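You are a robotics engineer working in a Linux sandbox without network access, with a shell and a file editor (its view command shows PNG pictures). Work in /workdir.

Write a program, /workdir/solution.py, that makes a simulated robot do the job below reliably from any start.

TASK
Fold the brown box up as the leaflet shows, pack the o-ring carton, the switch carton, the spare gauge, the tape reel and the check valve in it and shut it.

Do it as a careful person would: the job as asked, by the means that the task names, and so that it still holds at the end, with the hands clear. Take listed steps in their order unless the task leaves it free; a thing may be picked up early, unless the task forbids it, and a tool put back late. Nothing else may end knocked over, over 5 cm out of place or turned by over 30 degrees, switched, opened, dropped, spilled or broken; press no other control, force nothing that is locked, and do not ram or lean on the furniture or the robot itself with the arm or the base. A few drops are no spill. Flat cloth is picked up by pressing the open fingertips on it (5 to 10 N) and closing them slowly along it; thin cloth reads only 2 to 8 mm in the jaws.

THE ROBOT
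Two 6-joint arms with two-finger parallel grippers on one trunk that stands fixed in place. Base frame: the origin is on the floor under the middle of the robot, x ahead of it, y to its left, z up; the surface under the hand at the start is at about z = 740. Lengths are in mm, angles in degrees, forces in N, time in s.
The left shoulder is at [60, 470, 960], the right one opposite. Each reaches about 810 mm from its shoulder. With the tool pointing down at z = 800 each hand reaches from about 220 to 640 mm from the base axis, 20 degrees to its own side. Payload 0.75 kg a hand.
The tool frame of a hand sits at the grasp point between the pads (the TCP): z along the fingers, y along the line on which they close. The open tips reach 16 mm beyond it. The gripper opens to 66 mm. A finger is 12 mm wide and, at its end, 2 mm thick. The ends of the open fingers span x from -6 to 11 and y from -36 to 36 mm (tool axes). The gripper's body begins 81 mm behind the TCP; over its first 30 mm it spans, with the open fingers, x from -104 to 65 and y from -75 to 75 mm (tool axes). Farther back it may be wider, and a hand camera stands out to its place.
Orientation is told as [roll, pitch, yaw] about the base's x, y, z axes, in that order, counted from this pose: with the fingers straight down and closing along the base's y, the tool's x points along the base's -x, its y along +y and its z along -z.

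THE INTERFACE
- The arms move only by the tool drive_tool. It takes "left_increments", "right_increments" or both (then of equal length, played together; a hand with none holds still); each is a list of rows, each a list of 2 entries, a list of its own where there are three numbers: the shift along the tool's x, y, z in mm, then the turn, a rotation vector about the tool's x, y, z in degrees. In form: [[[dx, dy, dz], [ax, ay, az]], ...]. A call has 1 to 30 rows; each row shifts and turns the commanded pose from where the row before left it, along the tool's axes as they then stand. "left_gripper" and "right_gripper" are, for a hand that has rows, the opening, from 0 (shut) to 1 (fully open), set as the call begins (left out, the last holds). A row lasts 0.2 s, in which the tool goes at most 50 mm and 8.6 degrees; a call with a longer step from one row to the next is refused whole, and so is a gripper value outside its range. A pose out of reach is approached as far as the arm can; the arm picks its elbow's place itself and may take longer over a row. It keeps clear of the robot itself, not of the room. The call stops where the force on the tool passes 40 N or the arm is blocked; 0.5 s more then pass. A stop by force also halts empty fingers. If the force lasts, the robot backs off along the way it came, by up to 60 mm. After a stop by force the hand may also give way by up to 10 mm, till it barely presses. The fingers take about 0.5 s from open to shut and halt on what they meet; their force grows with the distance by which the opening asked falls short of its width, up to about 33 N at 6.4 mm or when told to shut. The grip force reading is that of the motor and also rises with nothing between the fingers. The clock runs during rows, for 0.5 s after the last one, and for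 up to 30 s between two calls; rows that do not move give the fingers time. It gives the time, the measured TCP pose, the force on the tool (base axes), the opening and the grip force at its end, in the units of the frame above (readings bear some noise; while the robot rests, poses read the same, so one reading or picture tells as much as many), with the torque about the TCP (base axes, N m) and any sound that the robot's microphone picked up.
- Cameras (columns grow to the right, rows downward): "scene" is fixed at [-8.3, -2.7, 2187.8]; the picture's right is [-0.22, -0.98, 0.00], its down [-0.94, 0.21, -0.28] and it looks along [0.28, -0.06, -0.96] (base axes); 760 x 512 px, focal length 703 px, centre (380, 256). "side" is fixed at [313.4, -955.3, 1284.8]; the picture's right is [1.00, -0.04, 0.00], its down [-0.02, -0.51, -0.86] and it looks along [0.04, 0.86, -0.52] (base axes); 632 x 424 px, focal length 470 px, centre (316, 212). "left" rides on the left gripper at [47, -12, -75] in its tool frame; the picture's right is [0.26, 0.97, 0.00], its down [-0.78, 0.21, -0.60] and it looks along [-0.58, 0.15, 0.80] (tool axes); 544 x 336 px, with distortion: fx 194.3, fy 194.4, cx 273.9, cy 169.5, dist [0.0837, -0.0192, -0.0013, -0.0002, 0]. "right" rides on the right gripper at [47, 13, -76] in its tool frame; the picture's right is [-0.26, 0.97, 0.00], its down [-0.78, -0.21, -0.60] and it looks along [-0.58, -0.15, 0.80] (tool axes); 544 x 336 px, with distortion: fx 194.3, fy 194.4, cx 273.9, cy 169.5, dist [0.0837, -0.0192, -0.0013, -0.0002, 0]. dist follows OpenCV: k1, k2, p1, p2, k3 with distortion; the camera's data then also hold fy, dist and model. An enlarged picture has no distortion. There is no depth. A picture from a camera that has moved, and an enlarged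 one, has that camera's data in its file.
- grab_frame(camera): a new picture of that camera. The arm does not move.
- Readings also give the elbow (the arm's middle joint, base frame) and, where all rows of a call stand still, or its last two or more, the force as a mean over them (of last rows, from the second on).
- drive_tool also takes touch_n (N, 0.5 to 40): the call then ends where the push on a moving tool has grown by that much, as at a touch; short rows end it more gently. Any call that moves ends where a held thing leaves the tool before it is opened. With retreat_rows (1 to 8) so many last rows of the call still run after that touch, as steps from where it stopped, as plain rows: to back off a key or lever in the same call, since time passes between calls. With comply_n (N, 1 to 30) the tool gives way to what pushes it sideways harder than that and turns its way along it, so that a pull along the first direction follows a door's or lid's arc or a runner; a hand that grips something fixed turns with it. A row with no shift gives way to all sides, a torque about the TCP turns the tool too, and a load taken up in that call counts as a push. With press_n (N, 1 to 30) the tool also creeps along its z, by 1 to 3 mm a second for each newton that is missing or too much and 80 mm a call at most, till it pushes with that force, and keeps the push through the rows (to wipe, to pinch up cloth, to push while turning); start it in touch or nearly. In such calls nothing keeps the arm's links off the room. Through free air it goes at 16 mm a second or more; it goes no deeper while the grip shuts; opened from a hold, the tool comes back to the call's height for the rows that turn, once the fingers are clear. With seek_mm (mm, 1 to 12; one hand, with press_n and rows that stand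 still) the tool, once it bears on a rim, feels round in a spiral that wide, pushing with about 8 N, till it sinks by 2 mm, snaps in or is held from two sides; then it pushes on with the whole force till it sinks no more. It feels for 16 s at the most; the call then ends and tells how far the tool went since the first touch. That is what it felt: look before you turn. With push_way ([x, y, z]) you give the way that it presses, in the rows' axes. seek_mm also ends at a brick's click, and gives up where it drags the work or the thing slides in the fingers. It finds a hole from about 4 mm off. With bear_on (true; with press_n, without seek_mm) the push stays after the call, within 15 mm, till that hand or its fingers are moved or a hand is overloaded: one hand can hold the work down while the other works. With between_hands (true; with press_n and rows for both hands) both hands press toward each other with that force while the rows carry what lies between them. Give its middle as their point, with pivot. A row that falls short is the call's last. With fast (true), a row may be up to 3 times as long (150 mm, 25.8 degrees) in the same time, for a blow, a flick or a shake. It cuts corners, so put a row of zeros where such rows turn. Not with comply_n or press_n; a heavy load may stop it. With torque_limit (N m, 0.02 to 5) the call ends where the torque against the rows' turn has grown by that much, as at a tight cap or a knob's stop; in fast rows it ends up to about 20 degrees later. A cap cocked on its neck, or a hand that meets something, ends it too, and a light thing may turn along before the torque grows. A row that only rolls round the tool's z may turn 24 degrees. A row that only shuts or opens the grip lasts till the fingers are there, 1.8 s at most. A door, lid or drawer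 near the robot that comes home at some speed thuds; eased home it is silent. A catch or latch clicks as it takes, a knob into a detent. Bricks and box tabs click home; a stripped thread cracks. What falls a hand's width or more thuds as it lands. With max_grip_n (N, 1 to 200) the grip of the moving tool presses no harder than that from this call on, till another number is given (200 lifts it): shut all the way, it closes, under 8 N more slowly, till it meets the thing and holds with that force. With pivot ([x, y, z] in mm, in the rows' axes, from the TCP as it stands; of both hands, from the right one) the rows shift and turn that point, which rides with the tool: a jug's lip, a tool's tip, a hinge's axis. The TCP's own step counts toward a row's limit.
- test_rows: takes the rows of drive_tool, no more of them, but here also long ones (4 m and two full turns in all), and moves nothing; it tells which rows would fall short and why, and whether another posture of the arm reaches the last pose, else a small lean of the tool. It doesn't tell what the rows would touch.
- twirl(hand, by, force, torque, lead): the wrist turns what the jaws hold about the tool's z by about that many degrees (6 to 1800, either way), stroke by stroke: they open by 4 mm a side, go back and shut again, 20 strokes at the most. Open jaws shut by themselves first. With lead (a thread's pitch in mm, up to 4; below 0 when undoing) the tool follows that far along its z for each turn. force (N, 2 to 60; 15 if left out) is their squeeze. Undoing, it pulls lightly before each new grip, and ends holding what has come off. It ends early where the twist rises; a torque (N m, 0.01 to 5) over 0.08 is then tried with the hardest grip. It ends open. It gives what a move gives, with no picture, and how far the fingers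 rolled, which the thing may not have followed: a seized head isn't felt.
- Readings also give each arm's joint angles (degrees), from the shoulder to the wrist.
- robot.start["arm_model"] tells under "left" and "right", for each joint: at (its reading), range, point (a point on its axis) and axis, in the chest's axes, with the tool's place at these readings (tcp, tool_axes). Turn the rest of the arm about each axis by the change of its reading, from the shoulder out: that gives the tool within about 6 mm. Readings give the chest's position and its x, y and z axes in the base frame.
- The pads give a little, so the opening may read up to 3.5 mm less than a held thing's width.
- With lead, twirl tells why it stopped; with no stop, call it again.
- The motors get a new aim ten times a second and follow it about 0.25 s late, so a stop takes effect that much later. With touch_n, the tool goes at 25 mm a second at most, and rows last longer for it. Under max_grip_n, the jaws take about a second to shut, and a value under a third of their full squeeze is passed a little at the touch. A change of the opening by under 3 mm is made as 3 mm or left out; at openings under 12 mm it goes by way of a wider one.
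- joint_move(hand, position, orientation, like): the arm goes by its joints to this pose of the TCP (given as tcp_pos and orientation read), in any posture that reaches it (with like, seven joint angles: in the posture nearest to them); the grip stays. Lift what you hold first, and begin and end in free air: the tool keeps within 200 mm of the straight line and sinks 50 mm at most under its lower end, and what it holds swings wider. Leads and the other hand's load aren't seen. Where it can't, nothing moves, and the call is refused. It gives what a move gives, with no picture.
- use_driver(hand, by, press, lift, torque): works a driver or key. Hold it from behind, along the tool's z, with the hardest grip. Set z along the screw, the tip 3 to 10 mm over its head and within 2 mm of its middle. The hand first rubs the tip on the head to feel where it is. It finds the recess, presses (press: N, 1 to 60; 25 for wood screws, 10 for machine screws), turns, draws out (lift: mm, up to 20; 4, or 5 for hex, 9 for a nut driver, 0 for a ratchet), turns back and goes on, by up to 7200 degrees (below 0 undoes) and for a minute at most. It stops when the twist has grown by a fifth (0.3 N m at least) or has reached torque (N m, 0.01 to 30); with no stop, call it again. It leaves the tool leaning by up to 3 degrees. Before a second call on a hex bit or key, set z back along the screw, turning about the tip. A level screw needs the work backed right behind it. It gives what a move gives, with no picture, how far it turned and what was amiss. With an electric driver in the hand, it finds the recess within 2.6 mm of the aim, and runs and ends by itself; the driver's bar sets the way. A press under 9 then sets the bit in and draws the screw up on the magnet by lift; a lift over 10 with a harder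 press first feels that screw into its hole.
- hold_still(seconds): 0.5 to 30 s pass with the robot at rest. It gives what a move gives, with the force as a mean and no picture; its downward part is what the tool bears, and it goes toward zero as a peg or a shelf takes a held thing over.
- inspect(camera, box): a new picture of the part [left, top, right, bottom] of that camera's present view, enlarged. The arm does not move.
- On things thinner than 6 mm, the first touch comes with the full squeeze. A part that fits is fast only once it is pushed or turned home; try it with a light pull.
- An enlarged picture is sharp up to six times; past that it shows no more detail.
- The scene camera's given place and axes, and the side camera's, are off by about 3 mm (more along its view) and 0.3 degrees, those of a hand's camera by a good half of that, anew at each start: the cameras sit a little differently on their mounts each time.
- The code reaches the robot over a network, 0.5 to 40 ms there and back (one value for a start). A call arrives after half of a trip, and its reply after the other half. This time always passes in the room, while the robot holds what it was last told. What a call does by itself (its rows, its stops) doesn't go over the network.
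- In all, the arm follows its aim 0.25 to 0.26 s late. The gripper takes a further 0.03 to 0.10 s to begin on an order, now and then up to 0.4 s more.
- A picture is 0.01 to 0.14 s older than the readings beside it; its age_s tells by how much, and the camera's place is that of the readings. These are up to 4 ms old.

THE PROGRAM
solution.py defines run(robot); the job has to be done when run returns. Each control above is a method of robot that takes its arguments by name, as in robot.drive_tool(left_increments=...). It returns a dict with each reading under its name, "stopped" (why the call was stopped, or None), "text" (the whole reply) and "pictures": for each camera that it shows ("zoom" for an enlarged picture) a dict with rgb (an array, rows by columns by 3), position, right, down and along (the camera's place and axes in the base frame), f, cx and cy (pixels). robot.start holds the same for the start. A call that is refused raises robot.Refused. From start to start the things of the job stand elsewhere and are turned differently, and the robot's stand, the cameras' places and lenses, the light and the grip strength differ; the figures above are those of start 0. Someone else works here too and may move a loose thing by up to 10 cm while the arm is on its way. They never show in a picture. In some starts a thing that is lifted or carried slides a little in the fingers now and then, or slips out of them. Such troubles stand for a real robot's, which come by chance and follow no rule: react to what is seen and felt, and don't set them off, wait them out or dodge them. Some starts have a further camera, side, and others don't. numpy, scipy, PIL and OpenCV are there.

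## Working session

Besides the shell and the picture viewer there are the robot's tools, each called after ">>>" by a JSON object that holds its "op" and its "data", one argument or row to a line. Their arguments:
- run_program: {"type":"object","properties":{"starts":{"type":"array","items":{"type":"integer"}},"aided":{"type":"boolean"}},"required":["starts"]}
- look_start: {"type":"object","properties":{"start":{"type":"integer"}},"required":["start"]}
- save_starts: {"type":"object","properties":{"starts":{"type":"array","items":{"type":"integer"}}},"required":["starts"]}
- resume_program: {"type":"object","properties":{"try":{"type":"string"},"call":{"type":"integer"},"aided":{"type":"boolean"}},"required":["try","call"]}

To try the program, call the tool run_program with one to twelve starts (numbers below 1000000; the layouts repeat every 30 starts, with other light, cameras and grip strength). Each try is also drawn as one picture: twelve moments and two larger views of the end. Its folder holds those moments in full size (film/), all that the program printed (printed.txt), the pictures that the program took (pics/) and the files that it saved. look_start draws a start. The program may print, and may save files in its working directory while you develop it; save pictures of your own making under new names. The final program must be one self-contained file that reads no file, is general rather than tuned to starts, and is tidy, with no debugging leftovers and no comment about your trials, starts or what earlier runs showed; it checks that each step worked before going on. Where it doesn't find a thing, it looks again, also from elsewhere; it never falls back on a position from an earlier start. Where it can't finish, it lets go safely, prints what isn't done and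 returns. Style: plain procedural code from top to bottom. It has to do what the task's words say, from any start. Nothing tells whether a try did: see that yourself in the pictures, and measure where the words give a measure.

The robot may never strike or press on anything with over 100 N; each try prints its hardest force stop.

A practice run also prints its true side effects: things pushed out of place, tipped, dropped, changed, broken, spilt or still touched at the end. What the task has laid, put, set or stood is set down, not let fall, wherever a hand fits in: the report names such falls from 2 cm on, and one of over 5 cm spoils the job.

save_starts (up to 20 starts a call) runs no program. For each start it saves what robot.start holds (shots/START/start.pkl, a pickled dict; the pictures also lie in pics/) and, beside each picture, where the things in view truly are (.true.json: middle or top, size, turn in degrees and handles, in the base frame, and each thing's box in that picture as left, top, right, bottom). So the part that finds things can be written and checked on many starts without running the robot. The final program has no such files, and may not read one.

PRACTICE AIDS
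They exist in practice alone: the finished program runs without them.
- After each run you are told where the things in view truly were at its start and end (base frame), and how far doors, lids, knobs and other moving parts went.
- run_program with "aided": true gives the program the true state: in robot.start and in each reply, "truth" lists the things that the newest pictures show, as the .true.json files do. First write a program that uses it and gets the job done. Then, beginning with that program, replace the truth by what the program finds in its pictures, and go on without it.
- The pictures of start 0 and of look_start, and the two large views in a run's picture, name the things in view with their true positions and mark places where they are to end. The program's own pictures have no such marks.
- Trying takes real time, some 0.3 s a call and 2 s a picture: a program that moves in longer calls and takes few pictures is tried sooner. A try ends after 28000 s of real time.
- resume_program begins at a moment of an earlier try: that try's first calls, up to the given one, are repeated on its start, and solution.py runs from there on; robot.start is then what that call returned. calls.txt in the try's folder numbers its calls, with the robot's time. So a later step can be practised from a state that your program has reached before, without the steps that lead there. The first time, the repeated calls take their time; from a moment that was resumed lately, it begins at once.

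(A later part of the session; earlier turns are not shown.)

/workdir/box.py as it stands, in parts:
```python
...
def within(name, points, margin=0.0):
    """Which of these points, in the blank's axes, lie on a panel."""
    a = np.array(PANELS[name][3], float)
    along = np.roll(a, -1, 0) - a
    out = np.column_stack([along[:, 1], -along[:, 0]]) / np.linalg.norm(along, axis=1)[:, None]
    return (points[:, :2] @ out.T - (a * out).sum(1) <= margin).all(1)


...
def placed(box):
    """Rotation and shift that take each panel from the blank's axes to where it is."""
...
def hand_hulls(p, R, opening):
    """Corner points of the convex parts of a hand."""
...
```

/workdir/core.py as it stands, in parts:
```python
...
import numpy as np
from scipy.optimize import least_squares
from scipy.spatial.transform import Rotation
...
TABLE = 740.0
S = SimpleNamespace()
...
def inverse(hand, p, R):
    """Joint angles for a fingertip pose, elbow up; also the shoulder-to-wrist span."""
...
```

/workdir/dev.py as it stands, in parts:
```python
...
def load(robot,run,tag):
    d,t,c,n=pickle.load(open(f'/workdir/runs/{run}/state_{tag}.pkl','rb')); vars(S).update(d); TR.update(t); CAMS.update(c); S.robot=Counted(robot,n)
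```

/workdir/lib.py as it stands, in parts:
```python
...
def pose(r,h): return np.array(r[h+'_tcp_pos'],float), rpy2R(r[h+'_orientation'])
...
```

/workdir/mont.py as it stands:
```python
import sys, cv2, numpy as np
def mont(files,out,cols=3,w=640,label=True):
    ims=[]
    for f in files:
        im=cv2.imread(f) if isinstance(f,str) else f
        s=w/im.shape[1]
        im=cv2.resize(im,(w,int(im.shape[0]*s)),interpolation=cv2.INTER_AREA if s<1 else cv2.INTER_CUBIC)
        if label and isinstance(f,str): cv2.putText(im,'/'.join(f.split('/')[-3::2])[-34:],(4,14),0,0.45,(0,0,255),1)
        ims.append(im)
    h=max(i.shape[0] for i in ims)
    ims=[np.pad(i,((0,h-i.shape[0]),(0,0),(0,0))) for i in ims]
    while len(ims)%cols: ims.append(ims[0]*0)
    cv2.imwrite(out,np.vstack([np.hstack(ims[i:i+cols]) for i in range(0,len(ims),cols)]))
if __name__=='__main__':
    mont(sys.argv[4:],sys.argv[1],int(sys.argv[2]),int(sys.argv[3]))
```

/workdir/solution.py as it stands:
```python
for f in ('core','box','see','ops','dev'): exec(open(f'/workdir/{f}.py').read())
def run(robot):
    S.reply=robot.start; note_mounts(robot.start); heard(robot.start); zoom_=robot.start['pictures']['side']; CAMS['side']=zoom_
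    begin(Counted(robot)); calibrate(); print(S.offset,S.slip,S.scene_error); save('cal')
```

View /workdir/runs/025_start11/look02.jpg

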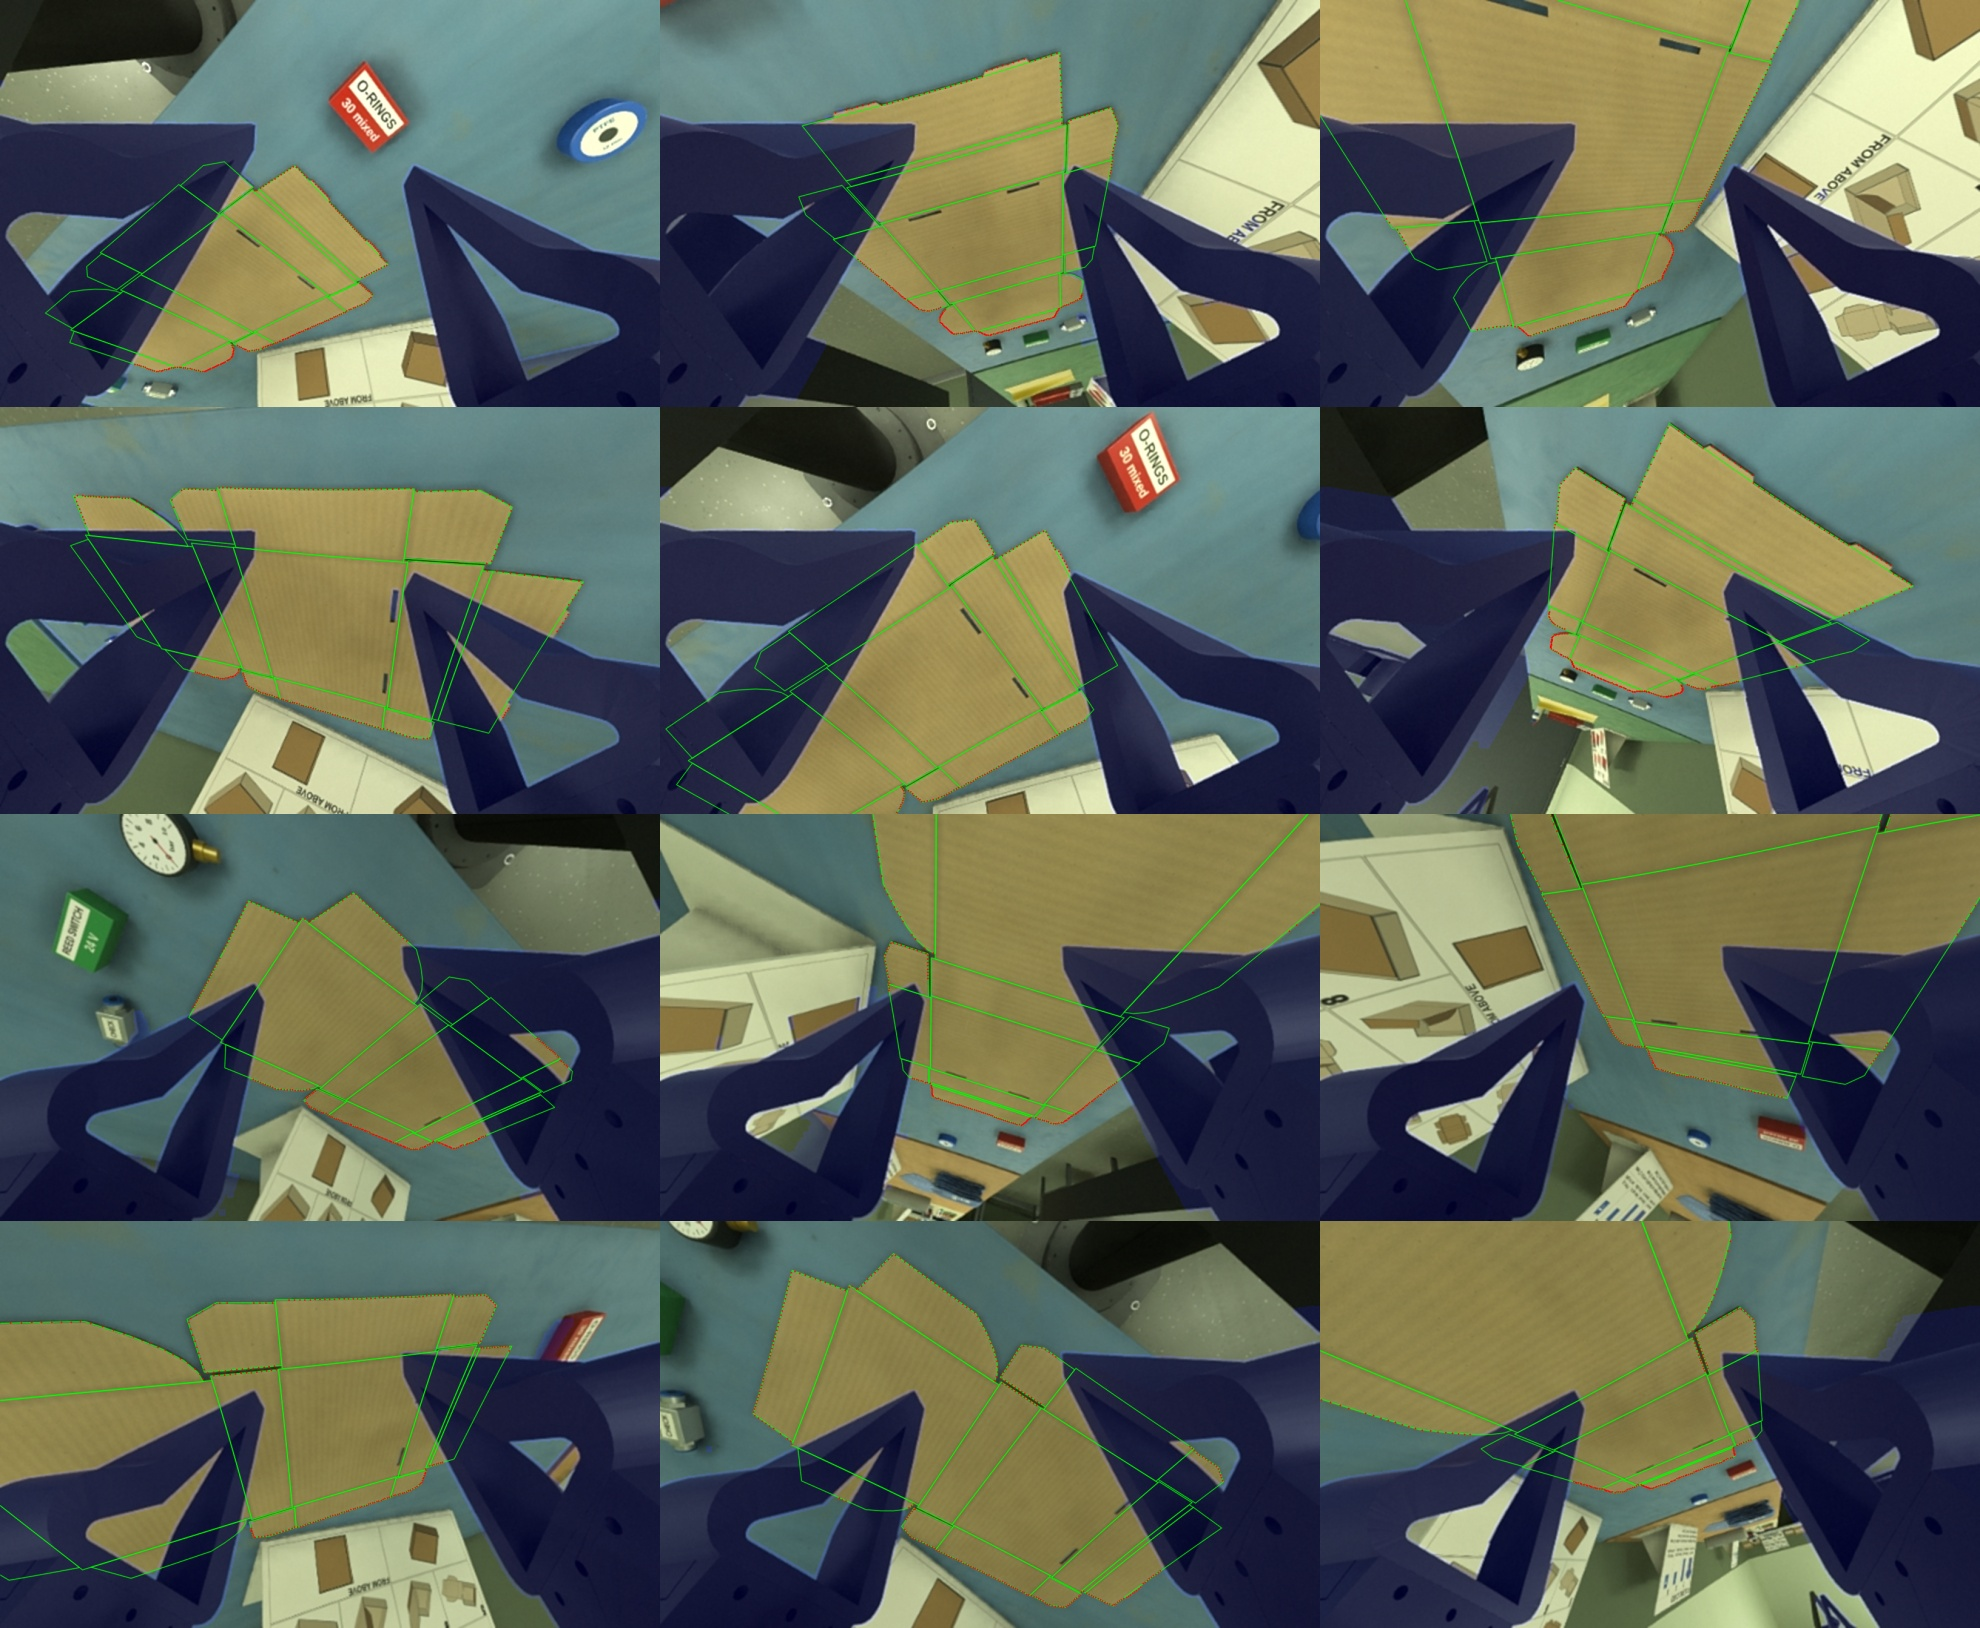

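View /workdir/shots/11/pics/000_side.png

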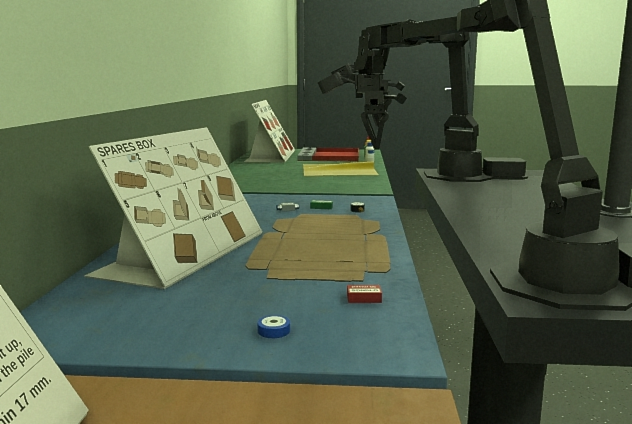

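```bash
cd /workdir; ls runs | tail -12; cat runs/022*/solution.py; tail -25 runs/022*/printed.txt | cut -c1-220; cat runs/023*/solution.py; cat runs/025_start11/printed.txt; tail -3 runs/025_start11/calls.txt | cut -c1-200
```

```text
016_start11
017_start11
018_start11
019_start11
020_start11
021_start11
022_start11
023_start11
024_start11
024_start8
025_start11
025_start8
for f in ('core','dev'): exec(open(f'/workdir/{f}.py').read())
def run(robot):
    begin(robot); L,Rt='left','right'
    drive({L:swing(L,(np.array([330,500,1000.]),lean(0,10)))})
    R=frame([0.035,0.1,-1],[-1,0,0]); P=np.array([325,-35,742.]); FZ=np.array([0,0,-16.])
    drive({Rt:swing(Rt,(P+[0,0,60],R))},{Rt:66}); move(Rt,P+[0,0,12]); settle(Rt); show(Rt)
    move(Rt,P,(P,None,FZ),pace=4); show(Rt)
    piv=where(Rt)[0]-R[:,1]*33; piv[2]=(P-R[:,1]*33)[2]
    def rot(a,w):
        T=turn([0,1,0],a); return (piv+T@R[:,1]*w/2,T@R,FZ*(1-a/100))
    def look(t): zoom('side',[340,-20,770.],80); show(Rt,t)
    W=lambda:S.reply['right_gripper_width']
    for c in range(4):
        a0=0 if c==0 else 4
        drive({Rt:[rot(a0,60)]*6},{Rt:30 if c<2 else 0},max_grip_n=12 if c==0 else 8); look('shut')
        for a1 in (18,36):
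            w=W(); move(Rt,*[rot(a,w-(a-a0)*.1) for a in range(a0+3,a1+1,3)],pace=6); a0=a1; look('roll')
        if W()<20: break
        w=W(); move(Rt,*[rot(a,w) for a in range(33,12,-3)],pace=6); move(Rt,rot(10,66),rot(4,66),grip=66,pace=3); look('rest')
    move(Rt,rot(0,W()),pace=6); look('back')
    g=S.arm[Rt].goal
    move(Rt,(g[0],None,np.zeros(3)),pace=5);move(Rt,g[0]+[0,0,6],pace=5); move(Rt,g[0]+[0,0,6],grip=40); move(Rt,g[0]+[0,0,70],pace=8); look('end')
 r [325.  -36.6 753. ] d [-0.  -1.6 -1. ] F [-0.9 -1.6  0.1] w 65.9 |  [451.0, 29.0, 741.0] 180.0 0
 r [324.8 -37.3 740.3] d [-0.2 -2.3 -1.7] F [ 1.7  2.4 17.1] w 65.9 |  [451.0, 29.0, 741.0] 180.0 0
shut r [324.5 -38.3 740.5] d [-3.3 -0.9 -1.6] F [1.1 4.4 9. ] w 56.4 | RS=1 [449.0, 28.0, 741.0] 180.0 0
roll r [326.7 -38.7 748.3] d [-4.8 -1.3 -2.3] F [-8.1 -3.5 18.4] w 55.1 | RS=18 [450.0, 30.0, 741.0] -179.0 0
roll r [331.5 -38.9 756.2] d [-4.2 -1.6 -1.9] F [-9.  -4.9 19.7] w 53.7 | RS=36 [451.0, 31.0, 741.0] -179.0 0
rest r [327.8 -41.5 742.6] d [ 3.  -4.2 -1.7] F [3.6 4.4 7.6] w 65.9 | RS=13 [461.0, 30.0, 741.0] -178.0 0
shut r [333.4 -41.6 742. ] d [ 5.6 -4.2 -2.2] F [ 0.4 -0.3 13.4] w 50.2 | RS=13 [458.0, 29.0, 741.0] -178.0 0
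roll r [334.3 -42.2 747. ] d [ 0.3 -4.8 -2. ] F [-6.9 -4.6 18.2] w 50.2 | RS=24 [458.0, 30.0, 741.0] -178.0 0
roll r [338.3 -41.9 754.9] d [ 0.6 -4.5 -1.8] F [-8.9 -6.3 20. ] w 49.7 | RS=42 [459.0, 30.0, 741.0] -178.0 0
rest r [329.5 -42.7 742.4] d [ 4.7 -5.4 -1.9] F [4.8 5.  6.7] w 65.9 | RS=18 [461.0, 29.0, 741.0] -178.0 0
shut r [335.2 -43.1 742. ] d [ 7.4 -5.7 -2.2] F [ 0.3 -0.5 14.7] w 49.4 | RS=18 [458.0, 28.0, 741.0] -178.0 0
roll r [336.  -43.3 746.7] d [ 1.6 -6.  -2.3] F [-6.2 -5.1 18.3] w 48.9 | RS=29 [458.0, 29.0, 741.0] -177.0 0
roll r [339.9 -43.2 754.4] d [ 1.6 -5.8 -1.9] F [-8.8 -6.5 20.8] w 48.3 | RS=48 [458.0, 30.0, 741.0] -177.0 0
rest r [330.9 -43.1 742.2] d [ 6.1 -5.7 -2.1] F [4.5 4.8 7.1] w 65.9 | RS=21 [461.0, 29.0, 741.0] -177.0 0
shut r [337.3 -43.  741.9] d [ 9.6 -5.7 -2.3] F [ 0.9 -0.7 15.2] w 48.3 | RS=21 [459.0, 28.0, 741.0] -177.0 0
roll r [338.3 -43.2 746.6] d [ 3.4 -5.9 -2.2] F [-6.6 -6.2 19.4] w 47.8 | RS=33 [459.0, 29.0, 741.0] -177.0 0
roll r [341.7 -42.8 754. ] d [ 3.  -5.5 -2. ] F [-7.8 -6.3 20.4] w 46.7 | RS=51 [460.0, 29.0, 741.0] -177.0 0
rest r [331.8 -43.7 742.2] d [ 7.  -6.4 -2.1] F [4.5 4.  6.8] w 65.9 | RS=24 [462.0, 28.0, 741.0] -177.0 0
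back r [330.8 -43.5 740.4] d [ 6.  -6.2 -1.6] F [6.  4.9 7.6] w 65.6 | RS=24 [460.0, 27.0, 741.0] -177.0 0
end r [323.6 -39.  810.8] d [-1.3 -1.7 -1.2] F [ 0.  -0.4 -1.7] w 41.6 | RS=24 [457.0, 28.0, 741.0] -177.0 0
for f in ('core','dev'): exec(open(f'/workdir/{f}.py').read())
def run(robot):
    begin(robot); L,Rt='left','right'; heard(robot.start); zoom('side',[340,-20,770.],80)
    RL=lean(-75,42); PL=np.array([480,45,747.]); FZ=np.array([0,0,-14.])
    move(Rt,np.array([310,-60,860.]))
    drive({L:swing(L,(PL+[0,0,50],RL))},{L:0}); move(L,PL+[0,0,10],PL,(PL,None,FZ),pace=8); show(L)
    R=lean(25,28); H=np.array([357,0,741.5]); P=np.array([295,0,747.])
    drive({Rt:route(Rt,[(P+[-10,0,60],R)])},{Rt:0}); move(Rt,P); settle(Rt); show(Rt)
    def look(t): zoom('side',[370,0,770.],90); show(Rt,t)
    def e(a): return H+53*np.array([-np.cos(np.radians(a)),0,np.sin(np.radians(a))])
    off=P+[22,0,0]-e(24)
    move(Rt,(P+[18,0,0],None,[1,0,0]),*[(e(a)+off,None,[2.5,0,1]) for a in range(28,62,4)],pace=4); look('arc')
    for a in (70,90,105,120,135,150):
        h=32 if a<110 else 45*np.sin(np.radians(a))
        d=np.array([-np.cos(np.radians(a)),0,np.sin(np.radians(a))]); n=np.array([d[2],0,-d[0]])
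        way=[H+36*np.array([-np.cos(np.radians(b)),0,np.sin(np.radians(b))])-6*np.array([np.sin(np.radians(b)),0,np.cos(np.radians(b))]) for b in range(60,a+1,5)]
        move(Rt,*[(p,None,[2.5,0,0]) for p in way[-4:]],pace=5); look('push %d'%a); print('   ',S.reply['left_contact_force'])
        move(Rt,*[(p,None,[0,0,0]) for p in way[::-1]],H+[-45,0,26],pace=8); look('rest')
        move(Rt,*way[:-3],way[-3],pace=8)
look01 box [450.3  30.6 179.5] err [-0.7  1.6 -0.5] 
look02 box [448.5  32.1 180.2] err [-2.5  3.1  0.2] 
{'left': array([-0.4, -0.2,  0.2, -0.2,  1.7, -2.5]), 'right': array([ 0.2, -0.3,  0.3,  1. , -0.9, -3. ])} {'left': array([-2.5,  0.3,  0.7]), 'right': array([ 1.4,  2.2, -4.5])} [ 0.1  0.1  0.7 -1.3  0.2 -1.4]
== saved cal at call 34
32 67.8 s grab_frame
33 68.9 s drive_tool
34 73.2 s drive_tool
```

```bash
cd /workdir; cat > plan.py <<'EOF'


def hand_solid(width):
    """The faces of a hand's convex parts, their corners, and points all over them, in tool axes."""
    width = round(width / 11) * 11
    if width not in SOLIDS:
        parts = hand_hulls(np.zeros(3), np.eye(3), width)
        faces = [np.unique(ConvexHull(part).equations.round(3), axis=0) for part in parts]
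        grid = np.mgrid[-104:66:14, -75:76:15, -216:1:12].reshape(3, -1).T.astype(float)
        depth = np.min([(grid @ f[:, :3].T + f[:, 3]).max(1) for f in faces], 0)
        SOLIDS[width] = faces, np.vstack(parts), np.vstack(parts + [grid[(depth <= 1) & (depth > -11)]])
    return SOLIDS[width]


SOLIDS = {}


def room(pose, points):
    """How far a hand (place, axes, opening) is from the nearest of some points."""
    local = (points - pose[0]) @ pose[1]
    local = local[(abs(local - [-20, 0, -108]) < [145, 135, 168]).all(1)]
    if not len(local):
        return 60.0
    return min((local @ f[:, :3].T + f[:, 3]).max(1).min() for f in hand_solid(pose[2])[0])


def hand_points(poses):
    """Points all over a hand as it takes these poses."""
    points = np.vstack([p + hand_solid(width)[2] @ R.T for p, R, width in poses])
    return points[np.unique(np.round(points / 12) @ [1e6, 1e3, 1], return_index=True)[1]]


def panel_grid(name):
    corners = np.array(PANELS[name][3], float)
    grid = np.mgrid[-160:160:12, -200:350:12].reshape(2, -1).T
    rim = [np.linspace(a, b, int(np.linalg.norm(b - a) / 7) + 2) for a, b in zip(corners, np.roll(corners, -1, 0))]
    points = np.vstack(rim + [grid[within(name, grid, -4)]])
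    return np.column_stack([points, np.zeros(len(points))])


GRIDS = {name: panel_grid(name) for name in PANELS}


def card_points(box, names=PANELS):
    """Points on those parts of the named panels that stand off the table."""
    poses = placed(box)
    points = np.vstack([GRIDS[name] @ poses[name][0].T + poses[name][1] for name in names])
    return points[points[:, 2] > TABLE + 10]


def family(name):
    """A panel and all that hang on it."""
    return [name] + [n for child in PANELS if PANELS[child][0] == name for n in family(child)]


def shortfall(value, least, wanted):
    """0 for a margin as wide as wanted, 1 for the least that will do, and steeply more below that."""
    k = max(0.0, (wanted - value) / (wanted - least))
    return k * k if k <= 1 else 10 * k


def strain(hand, poses):
    """How near an arm comes to its limits, to its stand or to the table in a series of poses."""
    solved = [inverse(hand, p, R) for p, R, _ in poses]
    q, span = np.array([s[0] for s in solved]), max(s[1] for s in solved)
    corners = np.vstack([p + (lambda c: c[c[:, 2] < -1])(hand_solid(width)[1]) @ R.T for p, R, width in poses])
    return (shortfall(-span, -594, -555) + shortfall(-q[:, 1].max(), -68, -60)
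            + shortfall(q[:, 4].min(), 12, 25) + shortfall(-q[:, 4].max(), -121, -108)
            + shortfall(-abs(q[:, [3, 5]]).max(), -168, -150) + 20 * (abs(np.diff(q, axis=0)) > 80).any()
            + shortfall(np.maximum(corners[:, 0] - 175, corners[:, 2] - 855).min(), 0, 15)
            + shortfall(corners[:, 2].min() - TABLE, 5, 15))


def ranked(options, poses_of, obstacles):
    """Options (dislike, hand, ...) with their costs, best first; obstacles are (points, least, wanted)."""
    trials = [(option, poses_of(*option[1:])) for option in options]
    trials = sorted([(option[0] + strain(option[1], poses), option, poses) for option, poses in trials], key=lambda t: t[0])
    results, best = [], np.inf
    for cost, option, poses in trials:
        if cost > best + 1:
            break
        cost += sum(shortfall(min(room(pose, points) for pose in poses), least, wanted) for points, least, wanted in obstacles)
        results.append((cost, option[1:]))
        best = min(best, cost)
    return sorted(results, key=lambda r: r[0])


def around():
    """The things on the table, as an obstacle."""
    return np.vstack([np.zeros((1, 3))] + list(S.things.values())), 4, 20
EOF
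sed -i 's/^from scipy.optimize import least_squares/from scipy.optimize import least_squares\nfrom scipy.spatial import ConvexHull/' core.py
python3 - <<'EOF'
import json,glob,cv2
print(cv2.imread('/workdir/runs/025_start11/pics/007_zoom.png').shape, open('/workdir/runs/025_start11/pics/007_zoom.json').read()[:600])
names=set()
for f in glob.glob('/workdir/shots/*/pics/000_s*.true.json'):
    for t in json.load(open(f))['things']: names.add(t['name'])
print(names)
EOF
```

```text
(512, 760, 3) {"position": [578.0, 61.2, 1853.9], "right": [-0.7279, 0.6857, 0.0], "down": [0.6792, 0.7211, -0.1369], "along": [-0.0938, -0.0996, -0.9906], "f": 863.1, "cx": 362.6, "cy": 257.7, "age_s": 0.121}
{'brown box left lid wing', 'brown box left back ear', 'brown box lid', 'o-ring carton', 'switch carton', 'brown box inside', 'brown box wall top', 'brown box right front ear', 'brown box right side', 'brown box right lid wing', 'brown box lid flap', 'brown box inner wall', 'check valve', 'spare gauge', 'brown box left side', 'brown box front wall', 'brown box', 'tape reel', 'brown box right back ear', 'brown box back wall', 'brown box left front ear'}
```

```bash
cd /workdir; python3 mont.py v/a.png 3 660 shots/{0,4,6,8,11,15}/pics/000_scene.png
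```

```text
(no output)
```

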